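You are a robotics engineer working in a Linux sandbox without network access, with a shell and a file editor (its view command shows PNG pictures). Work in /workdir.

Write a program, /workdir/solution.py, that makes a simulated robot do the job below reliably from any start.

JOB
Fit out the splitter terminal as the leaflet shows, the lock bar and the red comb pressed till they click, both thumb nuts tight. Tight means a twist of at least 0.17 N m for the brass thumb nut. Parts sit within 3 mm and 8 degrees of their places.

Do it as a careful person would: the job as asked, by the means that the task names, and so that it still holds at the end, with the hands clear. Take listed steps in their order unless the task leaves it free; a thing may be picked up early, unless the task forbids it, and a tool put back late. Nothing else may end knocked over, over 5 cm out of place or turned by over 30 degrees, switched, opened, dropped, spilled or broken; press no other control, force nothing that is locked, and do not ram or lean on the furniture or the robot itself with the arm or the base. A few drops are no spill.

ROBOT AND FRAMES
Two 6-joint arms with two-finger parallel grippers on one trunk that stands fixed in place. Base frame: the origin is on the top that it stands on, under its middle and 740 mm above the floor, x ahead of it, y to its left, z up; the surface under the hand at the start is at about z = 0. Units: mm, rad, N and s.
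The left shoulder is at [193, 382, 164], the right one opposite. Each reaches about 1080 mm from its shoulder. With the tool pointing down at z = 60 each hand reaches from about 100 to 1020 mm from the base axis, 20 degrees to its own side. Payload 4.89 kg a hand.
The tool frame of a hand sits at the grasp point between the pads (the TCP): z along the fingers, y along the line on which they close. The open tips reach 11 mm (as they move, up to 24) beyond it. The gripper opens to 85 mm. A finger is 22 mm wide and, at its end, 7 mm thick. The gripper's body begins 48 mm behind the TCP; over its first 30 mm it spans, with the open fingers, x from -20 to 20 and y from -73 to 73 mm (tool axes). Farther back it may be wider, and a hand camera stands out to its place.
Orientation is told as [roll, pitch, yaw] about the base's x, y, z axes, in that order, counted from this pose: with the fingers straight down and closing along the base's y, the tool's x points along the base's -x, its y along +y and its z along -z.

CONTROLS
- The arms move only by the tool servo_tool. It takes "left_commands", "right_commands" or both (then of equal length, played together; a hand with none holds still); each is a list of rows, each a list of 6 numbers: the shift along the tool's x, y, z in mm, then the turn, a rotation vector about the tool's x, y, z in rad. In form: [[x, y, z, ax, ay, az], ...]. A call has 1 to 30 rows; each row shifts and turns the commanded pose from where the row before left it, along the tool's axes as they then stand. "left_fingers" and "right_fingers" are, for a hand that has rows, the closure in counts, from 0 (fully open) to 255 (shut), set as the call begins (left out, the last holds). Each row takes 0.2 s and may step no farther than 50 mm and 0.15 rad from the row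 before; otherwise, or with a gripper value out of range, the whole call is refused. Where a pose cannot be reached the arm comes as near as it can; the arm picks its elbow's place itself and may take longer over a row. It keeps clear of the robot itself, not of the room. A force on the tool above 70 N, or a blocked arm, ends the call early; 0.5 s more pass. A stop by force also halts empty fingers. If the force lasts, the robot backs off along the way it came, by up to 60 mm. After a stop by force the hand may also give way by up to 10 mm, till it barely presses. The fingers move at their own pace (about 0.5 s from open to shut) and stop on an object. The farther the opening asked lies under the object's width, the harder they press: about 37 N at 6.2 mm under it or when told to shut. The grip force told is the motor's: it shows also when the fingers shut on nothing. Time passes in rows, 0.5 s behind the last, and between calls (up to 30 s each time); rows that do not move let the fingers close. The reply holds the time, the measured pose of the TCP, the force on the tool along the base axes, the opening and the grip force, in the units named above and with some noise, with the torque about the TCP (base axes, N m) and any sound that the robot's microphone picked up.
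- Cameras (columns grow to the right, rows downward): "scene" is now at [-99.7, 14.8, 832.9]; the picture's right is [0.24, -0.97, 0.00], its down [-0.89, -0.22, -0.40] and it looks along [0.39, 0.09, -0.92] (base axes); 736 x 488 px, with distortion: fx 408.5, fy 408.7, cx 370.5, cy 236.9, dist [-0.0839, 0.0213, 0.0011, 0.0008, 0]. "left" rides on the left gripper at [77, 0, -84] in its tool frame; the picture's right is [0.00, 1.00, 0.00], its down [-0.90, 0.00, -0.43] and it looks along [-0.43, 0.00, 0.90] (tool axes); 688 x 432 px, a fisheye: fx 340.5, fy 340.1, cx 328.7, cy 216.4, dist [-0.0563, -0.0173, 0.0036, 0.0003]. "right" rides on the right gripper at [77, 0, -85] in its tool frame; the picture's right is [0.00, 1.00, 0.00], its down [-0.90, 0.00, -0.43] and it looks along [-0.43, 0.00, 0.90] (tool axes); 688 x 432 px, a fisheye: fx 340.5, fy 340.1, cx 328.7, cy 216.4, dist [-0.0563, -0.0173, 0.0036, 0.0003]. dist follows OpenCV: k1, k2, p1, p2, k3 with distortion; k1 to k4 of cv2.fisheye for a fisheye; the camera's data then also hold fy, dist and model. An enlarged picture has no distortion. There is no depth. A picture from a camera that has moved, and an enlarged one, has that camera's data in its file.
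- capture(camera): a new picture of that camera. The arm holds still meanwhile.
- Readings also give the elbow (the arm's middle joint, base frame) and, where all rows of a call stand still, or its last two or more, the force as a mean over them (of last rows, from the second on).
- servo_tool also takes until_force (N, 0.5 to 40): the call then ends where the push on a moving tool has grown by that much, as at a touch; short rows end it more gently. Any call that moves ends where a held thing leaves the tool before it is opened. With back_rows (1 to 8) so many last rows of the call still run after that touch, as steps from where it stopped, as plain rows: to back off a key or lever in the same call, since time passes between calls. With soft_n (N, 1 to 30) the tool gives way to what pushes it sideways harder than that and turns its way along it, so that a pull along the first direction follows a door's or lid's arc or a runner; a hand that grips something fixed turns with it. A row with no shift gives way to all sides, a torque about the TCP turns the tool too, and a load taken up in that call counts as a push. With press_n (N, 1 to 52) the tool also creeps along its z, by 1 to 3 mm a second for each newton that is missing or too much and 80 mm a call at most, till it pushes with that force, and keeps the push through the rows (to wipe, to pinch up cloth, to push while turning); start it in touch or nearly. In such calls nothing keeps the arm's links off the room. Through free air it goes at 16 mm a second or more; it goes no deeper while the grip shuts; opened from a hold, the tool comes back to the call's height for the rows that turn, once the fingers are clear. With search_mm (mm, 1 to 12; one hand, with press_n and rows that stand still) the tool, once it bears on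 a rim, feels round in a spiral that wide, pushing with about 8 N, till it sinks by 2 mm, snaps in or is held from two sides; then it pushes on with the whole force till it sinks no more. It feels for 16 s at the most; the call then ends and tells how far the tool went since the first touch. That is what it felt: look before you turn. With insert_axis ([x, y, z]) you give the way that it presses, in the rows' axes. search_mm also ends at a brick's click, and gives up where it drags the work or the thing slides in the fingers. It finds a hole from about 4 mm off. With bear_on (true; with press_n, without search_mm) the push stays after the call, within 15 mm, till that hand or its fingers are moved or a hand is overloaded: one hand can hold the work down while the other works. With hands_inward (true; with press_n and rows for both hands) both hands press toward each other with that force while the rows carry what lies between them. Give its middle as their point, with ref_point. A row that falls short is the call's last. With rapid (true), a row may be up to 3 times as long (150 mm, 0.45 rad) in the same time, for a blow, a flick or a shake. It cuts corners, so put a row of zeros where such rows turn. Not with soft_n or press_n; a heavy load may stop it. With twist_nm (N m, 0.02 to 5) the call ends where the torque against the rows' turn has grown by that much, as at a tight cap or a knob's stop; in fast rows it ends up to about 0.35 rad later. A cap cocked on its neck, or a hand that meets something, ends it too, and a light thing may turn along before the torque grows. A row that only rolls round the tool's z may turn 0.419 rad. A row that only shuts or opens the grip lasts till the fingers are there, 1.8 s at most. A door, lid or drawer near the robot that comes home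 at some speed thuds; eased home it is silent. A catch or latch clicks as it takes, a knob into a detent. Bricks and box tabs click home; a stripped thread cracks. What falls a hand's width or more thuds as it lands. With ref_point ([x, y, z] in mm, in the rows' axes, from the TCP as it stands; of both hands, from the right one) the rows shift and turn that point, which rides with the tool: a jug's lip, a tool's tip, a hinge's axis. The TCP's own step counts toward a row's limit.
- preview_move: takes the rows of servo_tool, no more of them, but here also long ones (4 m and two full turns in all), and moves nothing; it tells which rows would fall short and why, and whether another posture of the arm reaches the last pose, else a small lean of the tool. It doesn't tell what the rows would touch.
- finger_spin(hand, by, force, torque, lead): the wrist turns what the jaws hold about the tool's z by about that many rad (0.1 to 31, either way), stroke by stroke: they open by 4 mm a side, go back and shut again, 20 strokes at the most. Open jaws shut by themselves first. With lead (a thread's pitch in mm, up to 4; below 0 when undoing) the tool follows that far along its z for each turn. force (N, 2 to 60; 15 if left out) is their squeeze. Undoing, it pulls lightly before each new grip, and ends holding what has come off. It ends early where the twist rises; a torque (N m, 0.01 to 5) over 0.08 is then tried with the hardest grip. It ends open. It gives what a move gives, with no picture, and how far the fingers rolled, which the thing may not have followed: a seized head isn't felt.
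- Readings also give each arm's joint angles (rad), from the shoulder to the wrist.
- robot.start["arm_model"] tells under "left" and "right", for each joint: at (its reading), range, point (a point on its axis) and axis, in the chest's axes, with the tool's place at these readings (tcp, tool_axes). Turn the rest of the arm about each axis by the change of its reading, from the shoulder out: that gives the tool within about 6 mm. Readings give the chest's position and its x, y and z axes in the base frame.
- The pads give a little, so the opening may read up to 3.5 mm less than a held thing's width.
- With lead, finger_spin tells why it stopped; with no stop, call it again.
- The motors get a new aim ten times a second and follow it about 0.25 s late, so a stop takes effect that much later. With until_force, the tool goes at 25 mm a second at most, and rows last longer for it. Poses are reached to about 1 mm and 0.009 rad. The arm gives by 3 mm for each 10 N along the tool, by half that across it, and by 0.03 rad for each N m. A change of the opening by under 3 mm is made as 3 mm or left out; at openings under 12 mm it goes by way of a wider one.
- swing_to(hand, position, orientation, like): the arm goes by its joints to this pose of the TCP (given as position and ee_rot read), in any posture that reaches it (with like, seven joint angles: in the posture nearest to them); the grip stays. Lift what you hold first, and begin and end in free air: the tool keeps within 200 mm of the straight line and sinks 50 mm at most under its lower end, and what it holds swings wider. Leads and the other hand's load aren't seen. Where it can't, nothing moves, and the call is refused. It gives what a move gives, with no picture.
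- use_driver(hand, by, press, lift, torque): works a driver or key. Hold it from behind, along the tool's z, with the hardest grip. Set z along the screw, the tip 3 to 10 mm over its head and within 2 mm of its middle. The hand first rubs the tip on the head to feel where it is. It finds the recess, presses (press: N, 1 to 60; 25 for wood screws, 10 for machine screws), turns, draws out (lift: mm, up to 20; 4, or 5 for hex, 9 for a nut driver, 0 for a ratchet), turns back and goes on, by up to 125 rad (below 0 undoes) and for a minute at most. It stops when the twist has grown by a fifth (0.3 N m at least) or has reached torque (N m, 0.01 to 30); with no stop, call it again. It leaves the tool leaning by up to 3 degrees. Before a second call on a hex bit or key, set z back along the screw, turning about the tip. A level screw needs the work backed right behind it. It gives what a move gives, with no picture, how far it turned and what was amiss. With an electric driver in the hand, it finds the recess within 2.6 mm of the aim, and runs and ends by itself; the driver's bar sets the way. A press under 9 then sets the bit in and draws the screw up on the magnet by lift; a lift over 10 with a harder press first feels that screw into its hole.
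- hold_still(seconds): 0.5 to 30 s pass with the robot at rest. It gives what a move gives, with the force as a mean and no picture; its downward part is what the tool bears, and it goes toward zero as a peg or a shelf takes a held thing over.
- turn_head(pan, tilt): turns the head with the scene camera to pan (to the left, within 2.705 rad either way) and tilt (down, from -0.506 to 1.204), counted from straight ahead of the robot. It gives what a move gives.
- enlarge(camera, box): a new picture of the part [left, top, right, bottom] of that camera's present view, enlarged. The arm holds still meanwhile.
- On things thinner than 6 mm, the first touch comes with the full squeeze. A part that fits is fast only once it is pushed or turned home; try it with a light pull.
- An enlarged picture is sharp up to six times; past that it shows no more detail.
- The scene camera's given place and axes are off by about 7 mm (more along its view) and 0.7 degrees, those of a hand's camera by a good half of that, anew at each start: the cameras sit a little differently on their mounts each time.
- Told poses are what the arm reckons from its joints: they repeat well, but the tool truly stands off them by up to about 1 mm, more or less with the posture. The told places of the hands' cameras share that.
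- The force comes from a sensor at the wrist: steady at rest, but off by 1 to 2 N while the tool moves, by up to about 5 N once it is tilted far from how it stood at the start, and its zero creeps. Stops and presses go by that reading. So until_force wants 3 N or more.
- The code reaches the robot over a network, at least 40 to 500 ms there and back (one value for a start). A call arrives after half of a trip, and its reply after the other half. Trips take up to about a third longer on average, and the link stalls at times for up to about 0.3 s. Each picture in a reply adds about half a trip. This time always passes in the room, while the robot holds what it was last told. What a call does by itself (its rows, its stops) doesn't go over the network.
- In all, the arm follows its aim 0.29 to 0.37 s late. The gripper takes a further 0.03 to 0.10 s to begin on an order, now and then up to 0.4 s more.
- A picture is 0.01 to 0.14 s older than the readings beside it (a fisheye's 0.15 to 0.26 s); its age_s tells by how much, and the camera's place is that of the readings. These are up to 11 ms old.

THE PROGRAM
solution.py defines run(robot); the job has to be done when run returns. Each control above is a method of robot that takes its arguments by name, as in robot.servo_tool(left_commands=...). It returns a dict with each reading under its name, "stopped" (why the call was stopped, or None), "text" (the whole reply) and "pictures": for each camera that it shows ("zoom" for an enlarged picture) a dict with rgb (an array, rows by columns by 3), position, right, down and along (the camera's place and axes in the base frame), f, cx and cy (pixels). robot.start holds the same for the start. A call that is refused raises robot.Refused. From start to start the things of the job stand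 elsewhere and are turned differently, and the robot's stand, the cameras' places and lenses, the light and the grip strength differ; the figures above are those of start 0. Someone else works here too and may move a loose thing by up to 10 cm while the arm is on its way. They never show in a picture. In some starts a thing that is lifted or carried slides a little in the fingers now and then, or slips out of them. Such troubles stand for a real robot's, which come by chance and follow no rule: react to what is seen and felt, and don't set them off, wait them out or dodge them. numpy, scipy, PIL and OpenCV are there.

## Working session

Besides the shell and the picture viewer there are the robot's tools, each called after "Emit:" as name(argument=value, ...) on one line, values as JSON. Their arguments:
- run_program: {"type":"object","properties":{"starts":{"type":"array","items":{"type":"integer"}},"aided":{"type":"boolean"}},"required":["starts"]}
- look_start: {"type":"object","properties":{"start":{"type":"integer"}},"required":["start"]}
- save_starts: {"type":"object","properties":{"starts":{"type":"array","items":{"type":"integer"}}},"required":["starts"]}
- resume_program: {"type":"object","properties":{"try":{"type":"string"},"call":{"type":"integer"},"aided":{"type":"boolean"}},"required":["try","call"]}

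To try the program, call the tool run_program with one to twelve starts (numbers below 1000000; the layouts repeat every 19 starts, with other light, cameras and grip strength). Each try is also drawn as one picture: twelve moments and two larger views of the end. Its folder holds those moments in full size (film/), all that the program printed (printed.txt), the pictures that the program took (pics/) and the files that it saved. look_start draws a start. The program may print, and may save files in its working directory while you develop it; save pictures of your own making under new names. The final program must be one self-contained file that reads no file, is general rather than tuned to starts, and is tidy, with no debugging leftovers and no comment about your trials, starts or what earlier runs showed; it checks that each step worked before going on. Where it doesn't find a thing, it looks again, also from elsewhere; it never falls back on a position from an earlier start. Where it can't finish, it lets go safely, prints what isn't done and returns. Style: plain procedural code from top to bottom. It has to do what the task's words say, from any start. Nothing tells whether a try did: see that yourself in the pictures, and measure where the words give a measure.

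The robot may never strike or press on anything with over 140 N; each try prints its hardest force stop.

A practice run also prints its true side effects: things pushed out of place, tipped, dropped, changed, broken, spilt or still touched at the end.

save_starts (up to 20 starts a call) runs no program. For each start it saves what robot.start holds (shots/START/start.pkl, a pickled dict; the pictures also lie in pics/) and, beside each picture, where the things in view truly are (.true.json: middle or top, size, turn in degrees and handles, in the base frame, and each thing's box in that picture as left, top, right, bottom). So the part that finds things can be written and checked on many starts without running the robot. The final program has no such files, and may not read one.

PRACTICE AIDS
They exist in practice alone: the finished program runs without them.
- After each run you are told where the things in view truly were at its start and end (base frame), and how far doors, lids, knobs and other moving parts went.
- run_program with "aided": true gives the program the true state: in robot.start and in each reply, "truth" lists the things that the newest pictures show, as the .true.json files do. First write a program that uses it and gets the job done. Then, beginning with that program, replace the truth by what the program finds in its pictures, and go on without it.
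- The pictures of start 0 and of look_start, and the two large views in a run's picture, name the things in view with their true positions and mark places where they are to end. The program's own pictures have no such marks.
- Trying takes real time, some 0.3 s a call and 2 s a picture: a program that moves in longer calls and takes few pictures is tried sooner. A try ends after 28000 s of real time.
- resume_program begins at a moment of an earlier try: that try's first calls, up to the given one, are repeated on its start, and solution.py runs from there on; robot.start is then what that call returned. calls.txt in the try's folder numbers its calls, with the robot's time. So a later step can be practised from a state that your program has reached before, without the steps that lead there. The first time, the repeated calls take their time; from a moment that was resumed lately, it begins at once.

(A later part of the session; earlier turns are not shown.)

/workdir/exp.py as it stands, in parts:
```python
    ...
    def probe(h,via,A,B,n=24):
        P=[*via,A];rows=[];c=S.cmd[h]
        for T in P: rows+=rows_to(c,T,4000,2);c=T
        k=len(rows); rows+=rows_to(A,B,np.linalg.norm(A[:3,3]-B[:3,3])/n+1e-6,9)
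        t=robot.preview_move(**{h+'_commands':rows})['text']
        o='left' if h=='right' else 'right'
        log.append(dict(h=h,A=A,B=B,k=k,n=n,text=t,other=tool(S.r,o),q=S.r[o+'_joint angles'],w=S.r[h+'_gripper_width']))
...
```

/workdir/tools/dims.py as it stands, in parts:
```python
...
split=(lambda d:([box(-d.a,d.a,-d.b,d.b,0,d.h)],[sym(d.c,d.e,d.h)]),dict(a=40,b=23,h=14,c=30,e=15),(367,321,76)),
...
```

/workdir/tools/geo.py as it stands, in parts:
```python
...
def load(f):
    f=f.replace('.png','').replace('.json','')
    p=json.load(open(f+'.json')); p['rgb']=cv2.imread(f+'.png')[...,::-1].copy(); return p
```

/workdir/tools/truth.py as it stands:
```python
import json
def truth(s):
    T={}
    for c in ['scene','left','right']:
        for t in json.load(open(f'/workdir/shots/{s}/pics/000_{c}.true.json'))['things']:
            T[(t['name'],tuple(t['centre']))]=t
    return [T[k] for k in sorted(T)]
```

View /workdir/start0/pics/000_scene.png

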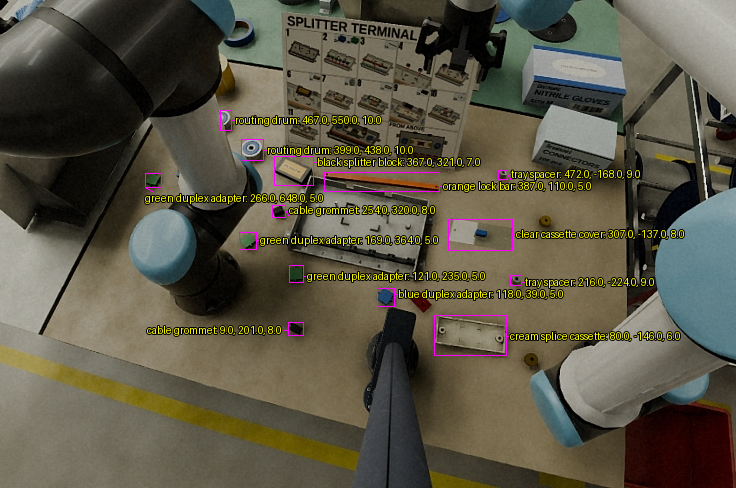

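```bash
cd /workdir; ls src pics v shots/0 shots/0/pics; cat shots/0/pics/000_scene.true.json | head -c 1500; echo; python -c "
import sys;sys.path.insert(0,'tools')
from truth import *
for s in range(19):
    print(s,' '.join('%s(%d,%d,%d)'%(t['name'].split()[-1][:3]+('' if 'adapter' not in t['name'] else t['name'][0]),t['centre'][0],t['centre'][1],t.get('turn',t.get('yaw',0)) or 0) for t in truth(s)))
"; cat exp.py; cat tools/h3.py
```

```text
pics:

shots/0:
pics
start.pkl

shots/0/pics:
000_left.json
000_left.png
000_left.true.json
000_right.json
000_right.png
000_right.true.json
000_scene.json
000_scene.png
000_scene.true.json

src:

v:
a.png
{"time_s": 0.0, "things": [{"name": "black splitter block", "centre": [367.0, 321.0, 7.0], "size": [80.0, 46.0, 14.0], "yaw": 76.0, "tilt": 0, "foot_top_z": [0.0, 14.0], "box": [274, 156, 313, 185]}, {"name": "green duplex adapter", "centre": [204.0, 509.0, 5.0], "size": [35.0, 27.0, 9.0], "yaw": 152.0, "tilt": 0, "foot_top_z": [0.0, 9.0]}, {"name": "green duplex adapter", "centre": [169.0, 364.0, 5.0], "size": [35.0, 27.0, 9.0], "yaw": 51.0, "tilt": 0, "foot_top_z": [0.0, 9.0], "box": [239, 232, 256, 249]}, {"name": "green duplex adapter", "centre": [121.0, 235.0, 5.0], "size": [35.0, 27.0, 9.0], "yaw": 17.0, "tilt": 0, "foot_top_z": [0.0, 9.0], "box": [289, 265, 303, 282]}, {"name": "green duplex adapter", "centre": [266.0, 648.0, 5.0], "size": [35.0, 27.0, 9.0], "yaw": -1.0, "tilt": 0, "foot_top_z": [0.0, 9.0], "box": [145, 173, 161, 187]}, {"name": "blue duplex adapter", "centre": [304.0, 584.0, 5.0], "size": [35.0, 27.0, 9.0], "yaw": -170.0, "tilt": 0, "foot_top_z": [0.0, 9.0]}, {"name": "blue duplex adapter", "centre": [118.0, 39.0, 5.0], "size": [35.0, 27.0, 9.0], "yaw": 71.0, "tilt": 0, "foot_top_z": [0.0, 9.0], "box":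 [377, 288, 394, 306]}, {"name": "routing drum", "centre": [399.0, 438.0, 10.0], "size": [52.0, 52.0, 20.0], "yaw": -151.0, "tilt": 0, "foot_top_z": [0.0, 20.0], "box": [241, 139, 263, 160]}, {"name": "cable grommet", "centre": [9.0, 201.0, 8.0], "size": [24.0, 14.0, 16.0], "yaw": 78.0, "tilt": 0, "foot_top_z": [0.0, 16.0], "box": [288, 322, 303, 335]}, 
0 blo(367,321,76) adab(118,39,71) adab(304,584,-170) gro(9,201,78) gro(254,320,130) cov(307,-137,-87) cas(80,-146,-85) adag(121,235,17) adag(169,364,51) adag(204,509,152) adag(266,648,-1) bar(387,110,-84) dru(399,438,-151) dru(467,550,18) spa(216,-224,-40) spa(472,-168,-99)
1 blo(373,363,-141) adab(182,-35,-100) adab(558,362,164) gro(114,274,146) gro(249,302,48) cov(296,-390,-83) cas(100,-181,-6) adag(154,191,54) adag(230,217,-124) adag(269,145,-68) adag(430,235,157) bar(454,-41,-79) dru(184,80,29) dru(342,181,130) spa(358,-503,-58) spa(404,-447,-135)
2 blo(579,356,178) adab(153,258,-66) adab(234,344,-72) gro(362,390,29) gro(476,242,-154) cov(341,-281,-87) cas(191,-324,-68) adag(101,15,-67) adag(289,264,114) adag(346,272,82) adag(349,191,121) bar(458,74,99) dru(132,147,152) dru(454,322,79) spa(243,-451,-70) spa(273,-337,150)
3 blo(463,370,-97) adab(62,127,12) adab(563,237,152) gro(358,148,52) gro(373,358,-83) cov(399,-452,58) cas(119,-196,-38) adag(90,-39,-46) adag(242,105,-166) adag(251,299,-99) adag(281,362,163) bar(444,11,-87) dru(329,212,112) dru(455,244,6) spa(212,-595,178) spa(438,-203,-131)
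4 blo(499,275,-135) adab(133,58,114) adab(150,234,110) gro(202,426,-77) gro(437,394,-144) cov(391,-314,121) cas(196,-235,144) adag(116,159,142) adag(281,440,-10) adag(303,181,88) adag(589,318,-20) bar(448,32,75) dru(259,362,93) dru(346,252,-92) spa(294,-348,37) spa(493,-370,-86)
5 blo(562,263,173) adab(281,222,90) adab(319,396,65) gro(233,316,125) gro(236,418,161) cov(370,-178,-6) cas(37,-239,138) adag(105,255,-140) adag(198,226,-24) adag(200,142,-23) adag(548,370,-114) bar(456,18,-91) dru(357,293,-176) dru(405,380,-14) spa(166,-131,-73) spa(362,-461,166)
6 blo(522,395,-156) adab(210,248,114) adab(413,544,13) gro(290,218,60) gro(466,245,176) cov(410,-379,9) cas(313,-225,-109) adag(108,285,-2) adag(162,85,174) adag(283,467,27) adag(430,426,-67) bar(448,-69,-92) dru(358,345,113) dru(570,310,98) spa(113,25,-179) spa(166,-118,-132)
7 blo(526,377,-109) adab(177,9,94) adab(424,508,9) nut(350,-362,160) gro(353,426,-100) gro(461,251,7) cov(477,-513,-92) cas(334,-258,-152) adag(107,151,-32) adag(148,318,36) adag(367,195,-110) bar(451,9,102) dru(254,508,-18) dru(353,306,-34) spa(209,-305,30) spa(227,-234,104)
8 blo(401,312,-100) adab(257,335,24) adab(299,454,103) gro(233,233,95) gro(465,248,27) cov(100,-117,112) cas(372,-350,113) adag(92,49,-89) adag(185,266,76) adag(410,154,-101) adag(431,456,104) bar(438,-69,-82) dru(314,217,32) dru(543,280,174) spa(362,-510,72) spa(471,-343,-117)
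9 blo(428,298,-167) adab(302,218,-65) adab(322,369,4) gro(206,113,127) gro(435,205,-6) cov(358,-390,150) cas(130,-122,-121) adag(108,106,14) adag(188,28,81) adag(190,275,-118) adag(503,215,-177) bar(447,-103,-87) dru(79,229,11) dru(328,114,-14) spa(136,-257,-78) spa(580,-390,-66)
10 blo(378,349,-78) adab(186,297,21) adab(360,146,177) gro(387,84,25) gro(524,161,-141) cov(121,-163,39) cas(398,-614,177) adag(253,164,-91) adag(295,270,-17) adag(330,76,96) adag(463,217,33) bar(444,9,-81) dru(144,187,-59) dru(222,81,91) spa(181,-322,-108) spa(244,-434,-125)
11 blo(439,132,-21) adab(142,277,97) adab(259,140,-161) gro(323,118,72) gro(332,370,58) cov(276,-517,7) cas(308,-335,156) adag(186,112,-151) adag(206,257,-168) adag(261,278,-8) adag(419,282,-121) bar(444,-113,-84) dru(109,50,-17) dru(505,222,148) spa(128,-81,-168) spa(186,-211,73)
12 blo(284,386,-139) adab(119,-31,32) adab(313,171,-173) gro(137,321,-79) gro(586,269,116) cov(381,-618,-51) cas(251,-407,-92) adag(81,237,16) adag(343,113,-111) adag(365,355,55) adag(620,167,21) bar(432,-105,-93) dru(232,224,-84) dru(433,131,120) spa(119,-270,166) spa(353,-423,8)
13 blo(189,323,93) adab(85,72,-36) adab(161,-109,-157) gro(162,105,159) gro(301,151,-166) cov(434,-441,-13) cas(241,-510,169) adag(233,209,-66) adag(242,100,-138) adag(388,107,7) adag(457,392,-88) bar(454,-121,-101) dru(144,-26,-149) dru(589,190,122) spa(319,-655,4) spa(472,-513,-49)
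14 blo(429,298,115) adab(147,196,-8) adab(337,279,54) nut(573,-245,-180) gro(204,409,44) cov(335,-184,-68) cas(153,-276,97) adag(168,117,80) adag(267,392,-161) adag(322,421,75) adag(338,360,83) bar(467,27,-92) dru(435,571,-103) dru(547,403,-22) spa(199,-50,-50) spa(281,-316,-105)
15 blo(150,162,117) adab(354,135,-4) adab(370,190,119) gro(296,357,-41) gro(404,114,2) cov(356,-345,-88) cas(229,-360,75) adag(154,56,-151) adag(254,269,89) adag(278,167,-73) adag(489,304,162) bar(454,-35,-90) dru(390,368,-127) dru(484,197,-170) spa(139,-93,48) spa(417,-490,-75)
16 blo(346,282,-128) adab(97,-44,-155) adab(652,190,-69) nut(395,-389,92) gro(362,390,31) cov(322,-385,-97) cas(214,-368,-105) adag(237,80,76) adag(279,395,-71) adag(424,173,-122) adag(451,7,32) bar(433,-195,-96) dru(115,142,-140) dru(348,169,-42) spa(239,-564,31) spa(568,-440,-12)
17 blo(303,231,-146) adab(174,76,-138) adab(280,484,1) gro(404,192,122) gro(430,314,-3) cov(277,-291,-84) cas(61,-211,-159) adag(83,162,-179) adag(187,379,72) adag(340,342,1) adag(457,365,-6) bar(427,-94,-96) dru(112,286,90) dru(631,283,108) spa(213,-368,-72) spa(432,73,-152)
18 blo(257,136,-171) adab(137,-62,-124) adab(534,160,170) gro(226,61,64) gro(431,381,-141) cov(332,-369,-92) cas(230,-528,35) adag(146,64,-20) adag(226,411,-40) adag(373,143,-20) adag(440,288,138) bar(411,-129,-89) dru(301,282,52) dru(526,267,156) spa(194,-357,77) spa(464,-400,-160)
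def leaned(x,y,z,yaw,lx=0,ly=0): return pose([x,y,z],rv([-ly,lx,0])@rotz(yaw)@DOWN)
def run(robot):
    init(robot);rng=np.random.default_rng(1);log=[]
    go('left',down(330,250,200,-90)); go('right',down(330,-200,150,90,-50))
    for k,c in enumerate((0,175)):
        go('left',down(330,250,200,-90),fingers=c,tail=4); zoom('right',(330,250,260),140,f'side{k}')
    go('left',down(330,250,200,0),tail=2); zoom('right',(330,250,260),140,'side2')
    go('right',down(330,-200,150,150,-50),tail=2); zoom('right',(0,0,90),150,'mast0')
    go('right',down(330,-200,150,90)); go('right',down(420,-300,300,0)); go('right',down(350,-600,330,0))
    def probe(h,via,A,B,n=24):
        P=[*via,A];rows=[];c=S.cmd[h]
        for T in P: rows+=rows_to(c,T,4000,2);c=T
        k=len(rows); rows+=rows_to(A,B,np.linalg.norm(A[:3,3]-B[:3,3])/n+1e-6,9)
        t=robot.preview_move(**{h+'_commands':rows})['text']
        o='left' if h=='right' else 'right'
        log.append(dict(h=h,A=A,B=B,k=k,n=n,text=t,other=tool(S.r,o),q=S.r[o+'_joint angles'],w=S.r[h+'_gripper_width']))
    for fing in (0,150):
        go('left',down(430,250,200,0),fingers=fing)
        for i in range(110):
            az=rng.uniform(-1.8,.7);d=np.array([np.cos(az),np.sin(az)]);z=rng.choice([25,25,60,110]);yaw=rng.uniform(-2.9,2.9)+np.clip(az+.5,-.2,.2)
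            t=rng.choice([0,0,.3,.55,.8]);la=az+rng.uniform(-.9,.9);l=t*np.array([np.cos(la),np.sin(la)])
            r0=330-t*100;A=leaned(*((60,420)+d*r0),z,yaw,*l);B=leaned(*((60,420)+d*(r0-192)),z,yaw,*l)
            probe('left',[leaned(*((60,420)+d*380),150,yaw/2,*l/2)],A,B)
        for i in range(50):
            az=rng.uniform(-.9,1.4);d=np.array([np.cos(az),np.sin(az)]);z=rng.choice([25,25,60,110]);yaw=rng.uniform(-3.6,1.8)
            t=rng.choice([0,0,.3,.55]);la=az+rng.uniform(-.9,.9);l=t*np.array([np.cos(la),np.sin(la)])
            probe('left',[leaned(*d*260,150,yaw/2,*l/2)],leaned(*d*215,z,yaw,*l),leaned(*d*23,z,yaw,*l))
    for park in ((350,-600,330),(60,-850,330),(-250,-700,330)):
        go('right',down(*park,np.degrees(np.arctan2(park[1]+420,park[0]-60))))
        print(S.r['right_joint angles'])
        for i in range(60):
            az=rng.uniform(0.1,1.8);d=np.array([np.cos(az),np.sin(az)]);z=rng.choice([25,25,60,110]);yaw=rng.uniform(-3.9,1.2)
            t=rng.choice([0,0,.3,.55]);la=rng.uniform(0,2);l=t*np.array([np.cos(la),np.sin(la)])
            probe('left',[leaned(330,-50,150,yaw/2,*l/2)],leaned(*((60,-420)+d*272),z,yaw,*l),leaned(*((60,-420)+d*80),z,yaw,*l))
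    pickle.dump(log,open('probe.pk','wb'))
import sys; sys.path.insert(0,'tools')
from dims import *
import pickle
np.set_printoptions(suppress=True,linewidth=150)
D,X,H,dev=pickle.load(open('meas/h2.pk','rb'));D.update(xs=-112,xf=-115,lz=9,gz=13,wt=3,wt2=3,wt3=3,wc=.55,wz2=29,wy=137,nc=.8,ny=129.5,nz=29.5,re=135,gh=2)
s0=pickle.load(open('shots/0/start.pkl','rb'));CT=inv(campose(s0['pictures']['right']))@tool(s0,'right')
X=pose(-H[2,3]*CT[:3,2]*-1)@X;H[2,3]=0;print(vec(X))
fs=sorted(glob.glob('runs/003_start0/pics/*.png'))[3:-4]
pics=[]
for i,f in enumerate(fs):
    p=load(f);p['st']=str(i//4);p['hide']=finger_hide(85.2,CT);pics.append(p)
pics=pics[::4]+pics[3::4]+pics[5:20:4]+pics[6:20:4]
for n in 'post endpost notch stud peg'.split():
    for k in '01':
        p=pickle.load(open(f'meas/{n}{k}.pkl','rb'));p['st']=n+k;p['hide']=finger_hide(85.2,CT);pics.append(p)
free=[k for k in D if k!='fz']
D,X,H,dev=ba(housing,D,free,pics,X,H,dev,(5,5,4,4,3,3,2.5,2.5),sd=.5,sH=(5,5,.01,.003,.003,.05));print(vec(X),vec(H))
m=shape(*housing(NS(**D)));pickle.dump((D,X,H,dev),open('meas/h3.pk','wb'))
sheet([draw(m,p,p['M'],p['hide'],reach=4) for p in [pics[i] for i in(20,22,25,-8,-7,-5)]],3,'v/a.png',560)
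```

```bash
cd /workdir; rm -f v/*; cat tools/pm.py; python tools/pm.py v/a.png 3 640 0.7 shots/{1,2,3,4,5,6}/pics/000_scene.png;  python tools/pm.py v/b.png 3 640 0.7 shots/{7,8,9,10,11,12}/pics/000_scene.png; python tools/pm.py v/c.png 3 640 0.7 shots/{13,14,15,16,17,18}/pics/000_scene.png
```

```text
import sys,pickle,numpy as np,cv2
out=sys.argv[1];cols=int(sys.argv[2]);size=int(sys.argv[3]);g=float(sys.argv[4])
ims=[]
for f in sys.argv[5:]:
    im=pickle.load(open(f,'rb'))['rgb'][...,::-1] if f.endswith('pkl') else cv2.imread(f)
    im=(255*(im/255.)**g).astype(np.uint8); im=cv2.resize(im,(size,int(size*im.shape[0]/im.shape[1])),interpolation=cv2.INTER_AREA)
    cv2.putText(im,f.split('/')[-1][:-4],(3,14),0,.5,(0,255,255),1); ims.append(im)
h=max(i.shape[0] for i in ims); M=np.zeros((h*((len(ims)+cols-1)//cols),size*cols,3),np.uint8)
for k,i in enumerate(ims): M[h*(k//cols):h*(k//cols)+i.shape[0],size*(k%cols):size*(k%cols+1)]=i
cv2.imwrite(out,M)
```

View /workdir/v/a.png

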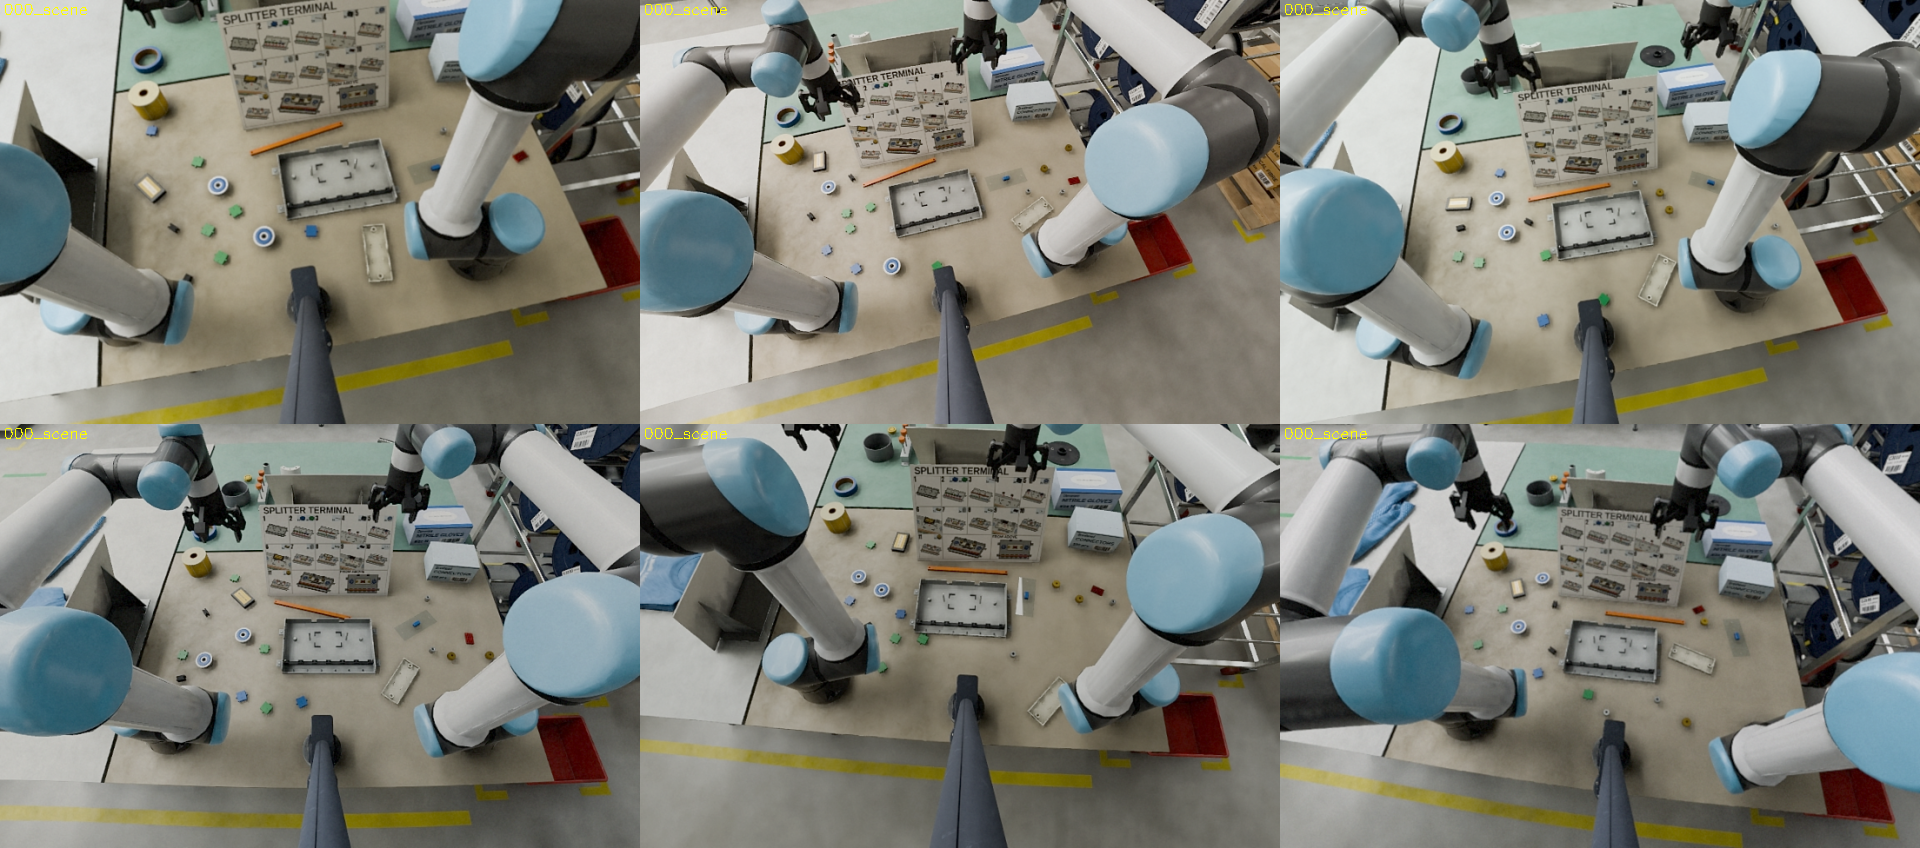

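View /workdir/v/b.png

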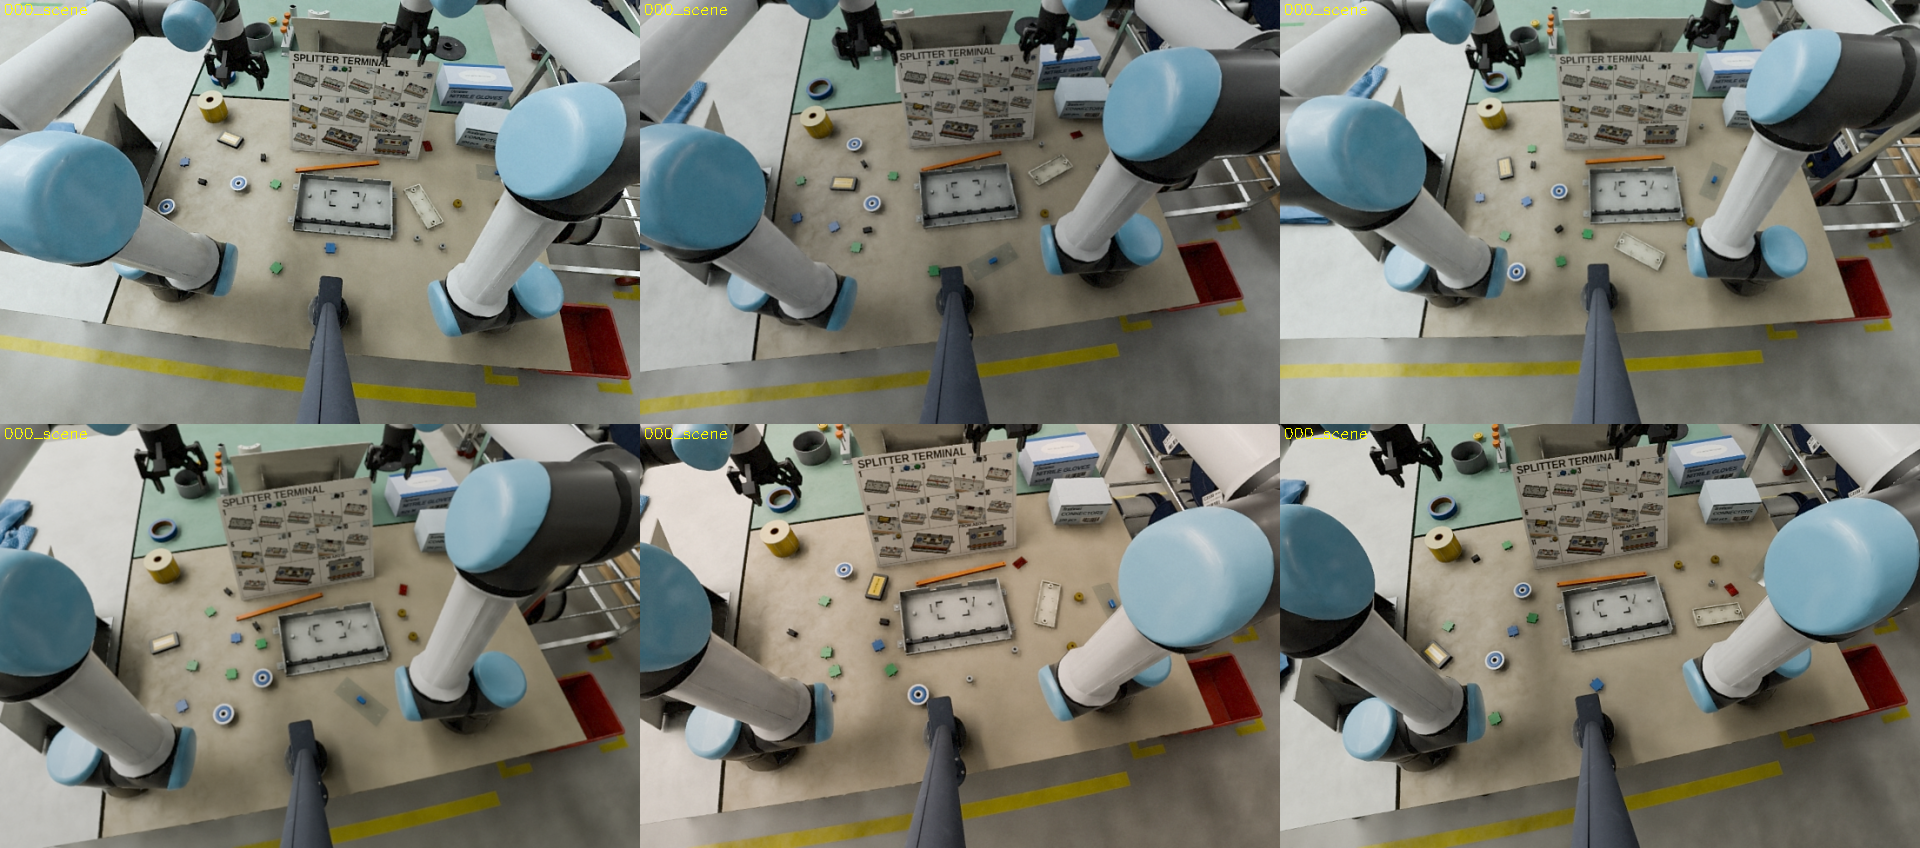

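View /workdir/v/c.png

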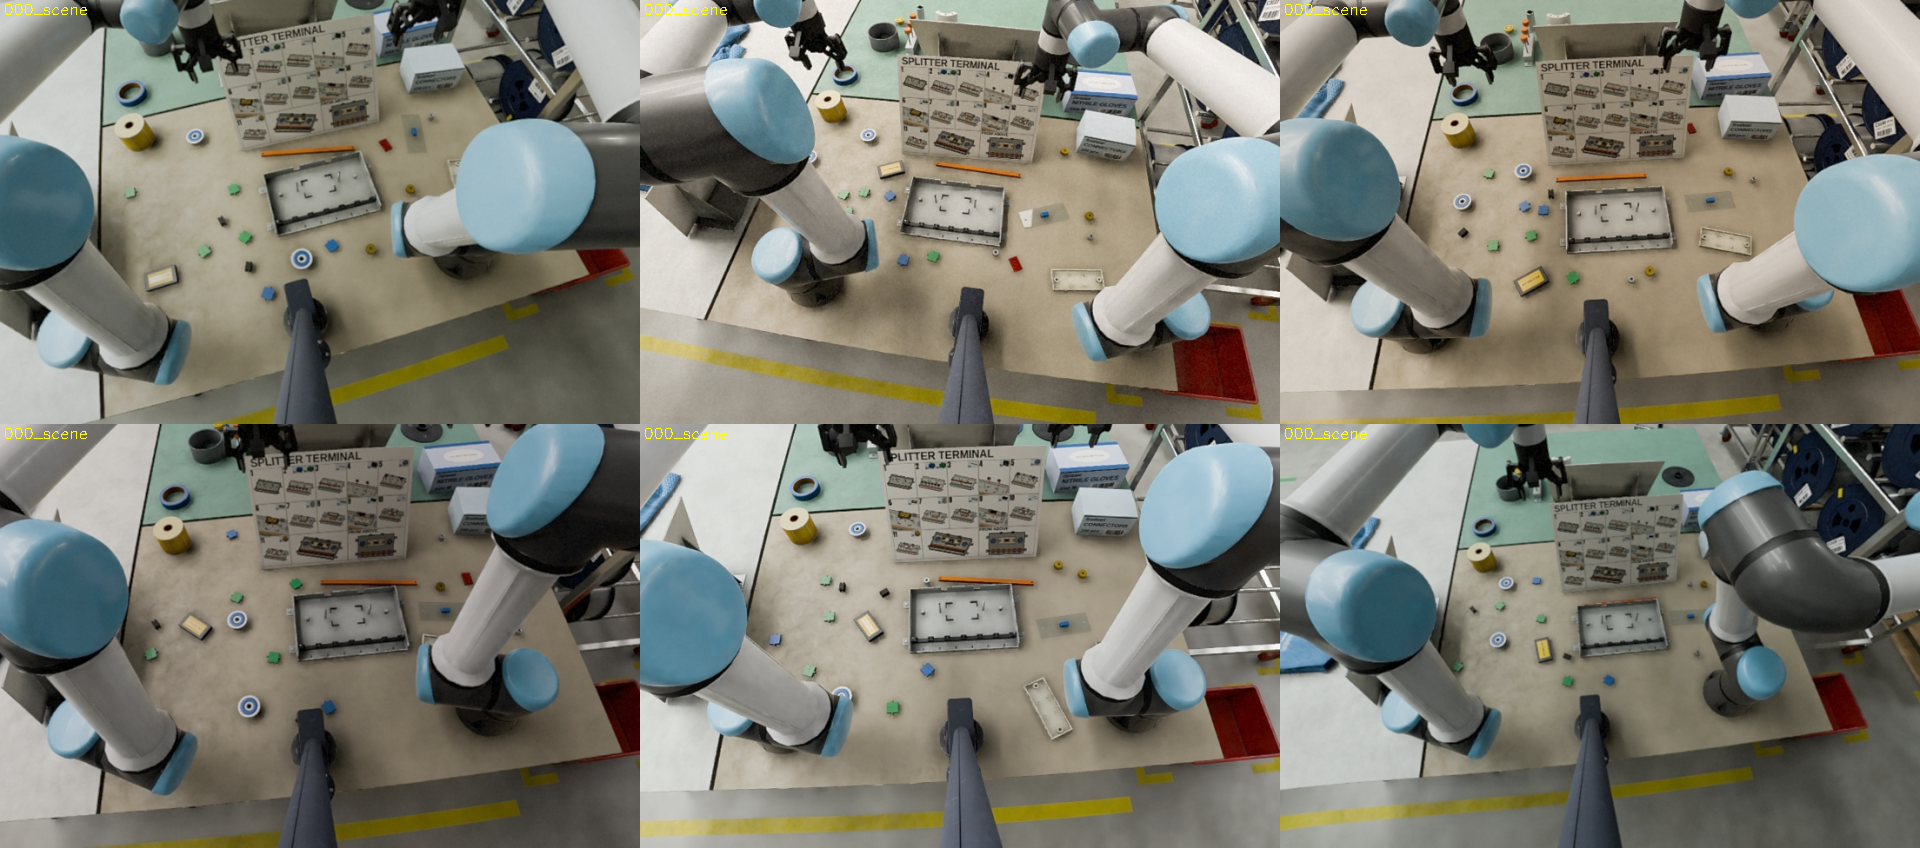

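```bash
cd /workdir; python - <<'E'
import pickle,re,collections,sys
sys.path.insert(0,'tools')
L=pickle.load(open('meas/probe.pk','rb'))
c=collections.Counter()
for l in L:
    t=re.sub(r'[-\d.]+','#',l['text']); t=re.sub(r'(#, )+','',t); c[t[:400]]+=1
for t,n in c.most_common(14): print(n,t.replace('\n','|'),'\n')
print(L[3]['text'],L[3]['k'])
s=pickle.load(open('shots/0/start.pkl','rb'));print(s.keys());print(s['arm_model']['right'])
E
```

```text
230 left hand would fall short: row # (row #: the arm would meet the robot's body; short by # mm and # rad; no clear posture reaches the last pose from here) 

173 left hand would fall short: row # (row #: the arm would meet the other arm; short by # mm and # rad; no clear posture reaches the last pose from here) 

84 left hand would fall short: row # (row #: the arm would meet the robot's body; short by # mm and # rad; no clear posture reaches the last pose from here; it does with the tool turned by [#] rad about the base axes) 

10 left hand would fall short: row # (row #: joint # at its end (# is at the shoulder); short by # mm and # rad; no clear posture reaches the last pose from here; it does with the tool turned by [#] rad about the base axes) 

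2 left hand would fall short: row # (row #: joint # at its end (# is at the shoulder); short by # mm and # rad; no clear posture reaches the last pose from here) 

1 every row is in reach 

left hand would fall short: row 23, 24, 25, 26 (row 23: the arm would meet the robot's body; short by 6.0 mm and 0.0 rad; no clear posture reaches the last pose from here) 2
dict_keys(['stopped', 'text', 'time_s', 'left_position', 'left_ee_rot', 'left_force', 'left_moment', 'left_gripper_width', 'left_grip_force', 'left_joint angles', 'left_elbow', 'right_position', 'right_ee_rot', 'right_force', 'right_moment', 'right_gripper_width', 'right_grip_force', 'right_joint angles', 'right_elbow', 'chest position', 'chest axes', 'head pan, tilt', 'pictures', 'arm_model'])
{'at': [0.56043, 0.20368, 0.0, 1.48964, 1.69384, 1.56818, 0.56357], 'range': [[-2.96706, 2.96706], [-1.65806, 1.95477], [0.0, 0.0], [0.03491, 2.86234], [-1.15192, 4.76475], [-2.96706, 2.96706], [-3.05433, 3.05433]], 'point': [[60.0, -420.0, 0.0], [-13.4, -303.1, 0.0], [-13.4, -303.1, 0.0], [129.1, -368.4, 416.3], [458.6, -161.6, 368.3], [391.1, -54.0, 368.3], [475.7, -0.6, 268.4]], 'axis': [[0.0, 0.0, 1.0], [-0.5316, 0.847, 0.0], [0.0, 0.0, 0.0], [-0.5316, 0.847, 0.0], [0.5316, -0.847, 0.0], [-0.847, -0.5316, -0.0005], [-0.001, 0.0026, -1.0]], 'slides': [False, False, False, False, False, False, False], 'tcp': [475.6, -0.2, 126.3], 'tool_axes': [[-1.0, 0.003, 0.001], [0.003, 1.0, 0.0026], [-0.001, 0.0026, -1.0]]}
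```

Emit:
save_starts(starts=[19,20,38,37])

```text
shots/19: start.pkl, pics/000_scene.true.json, pics/000_right.true.json, pics/000_left.true.json
shots/20: start.pkl, pics/000_scene.true.json, pics/000_right.true.json, pics/000_left.true.json
shots/38: start.pkl, pics/000_scene.true.json, pics/000_right.true.json, pics/000_left.true.json
shots/37: start.pkl, pics/000_scene.true.json, pics/000_right.true.json, pics/000_left.true.json
```

```bash
cd /workdir; python -c "
import sys,pickle;sys.path.insert(0,'tools')
from truth import *
for s in (0,19,38,1,20,18,37):
    S=pickle.load(open(f'shots/{s}/start.pkl','rb'))
    print(s,S['left_position'],S['right_position'],S['head pan, tilt'],' '.join('%s(%d,%d,%d)'%(t['name'].split()[-1][:3]+('' if 'adapter' not in t['name'] else t['name'][0]),t['centre'][0],t['centre'][1],t.get('turn',t.get('yaw',0)) or 0) for t in truth(s)[:7]))
"; rm -f v/*; python tools/pm.py v/a.png 3 640 0.7 shots/{0,19,38,18,37,20}/pics/000_scene.png
```

```text
0 [300.5, 773.2, 326.3] [475.6, -0.2, 290.3] [0.239, 1.161] blo(367,321,76) adab(118,39,71) adab(304,584,-170) gro(9,201,78) gro(254,320,130) cov(307,-137,-87) cas(80,-146,-85)
19 [312.8, 785.1, 330.5] [560.8, 13.6, 308.5] [0.215, 1.169] blo(367,321,76) adab(118,39,71) adab(304,584,-170) gro(9,201,78) gro(254,320,130) cov(307,-137,-87) cas(80,-146,-85)
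38 [310.0, 781.9, 282.6] [385.8, 42.6, 312.1] [0.412, 1.173] blo(367,321,76) adab(118,39,71) adab(304,584,-170) gro(9,201,78) gro(254,320,130) cov(307,-137,-87) cas(80,-146,-85)
1 [536.9, 162.6, 366.2] [657.9, -387.5, 296.8] [-0.187, 1.164] blo(373,363,-141) adab(182,-35,-100) adab(558,362,164) gro(114,274,146) gro(249,302,48) cov(296,-390,-83) cas(100,-181,-6)
20 [644.3, 235.9, 261.7] [331.3, -726.1, 270.0] [-0.183, 1.162] blo(373,363,-141) adab(182,-35,-100) adab(558,362,164) nut(166,-368,-56) gro(249,302,48) cov(296,-390,-83) cas(100,-181,-6)
18 [555.2, 81.9, 350.6] [232.7, -742.4, 310.5] [-0.11, 1.114] blo(257,136,-171) adab(137,-62,-124) adab(534,160,170) gro(226,61,64) gro(431,381,-141) cov(332,-369,-92) cas(230,-528,35)
37 [550.7, 107.6, 343.8] [592.0, -349.8, 263.9] [-0.134, 1.126] blo(257,135,-171) adab(137,-63,-124) adab(534,159,170) gro(226,60,64) gro(431,381,-141) cov(331,-369,-92) cas(229,-528,35)
```

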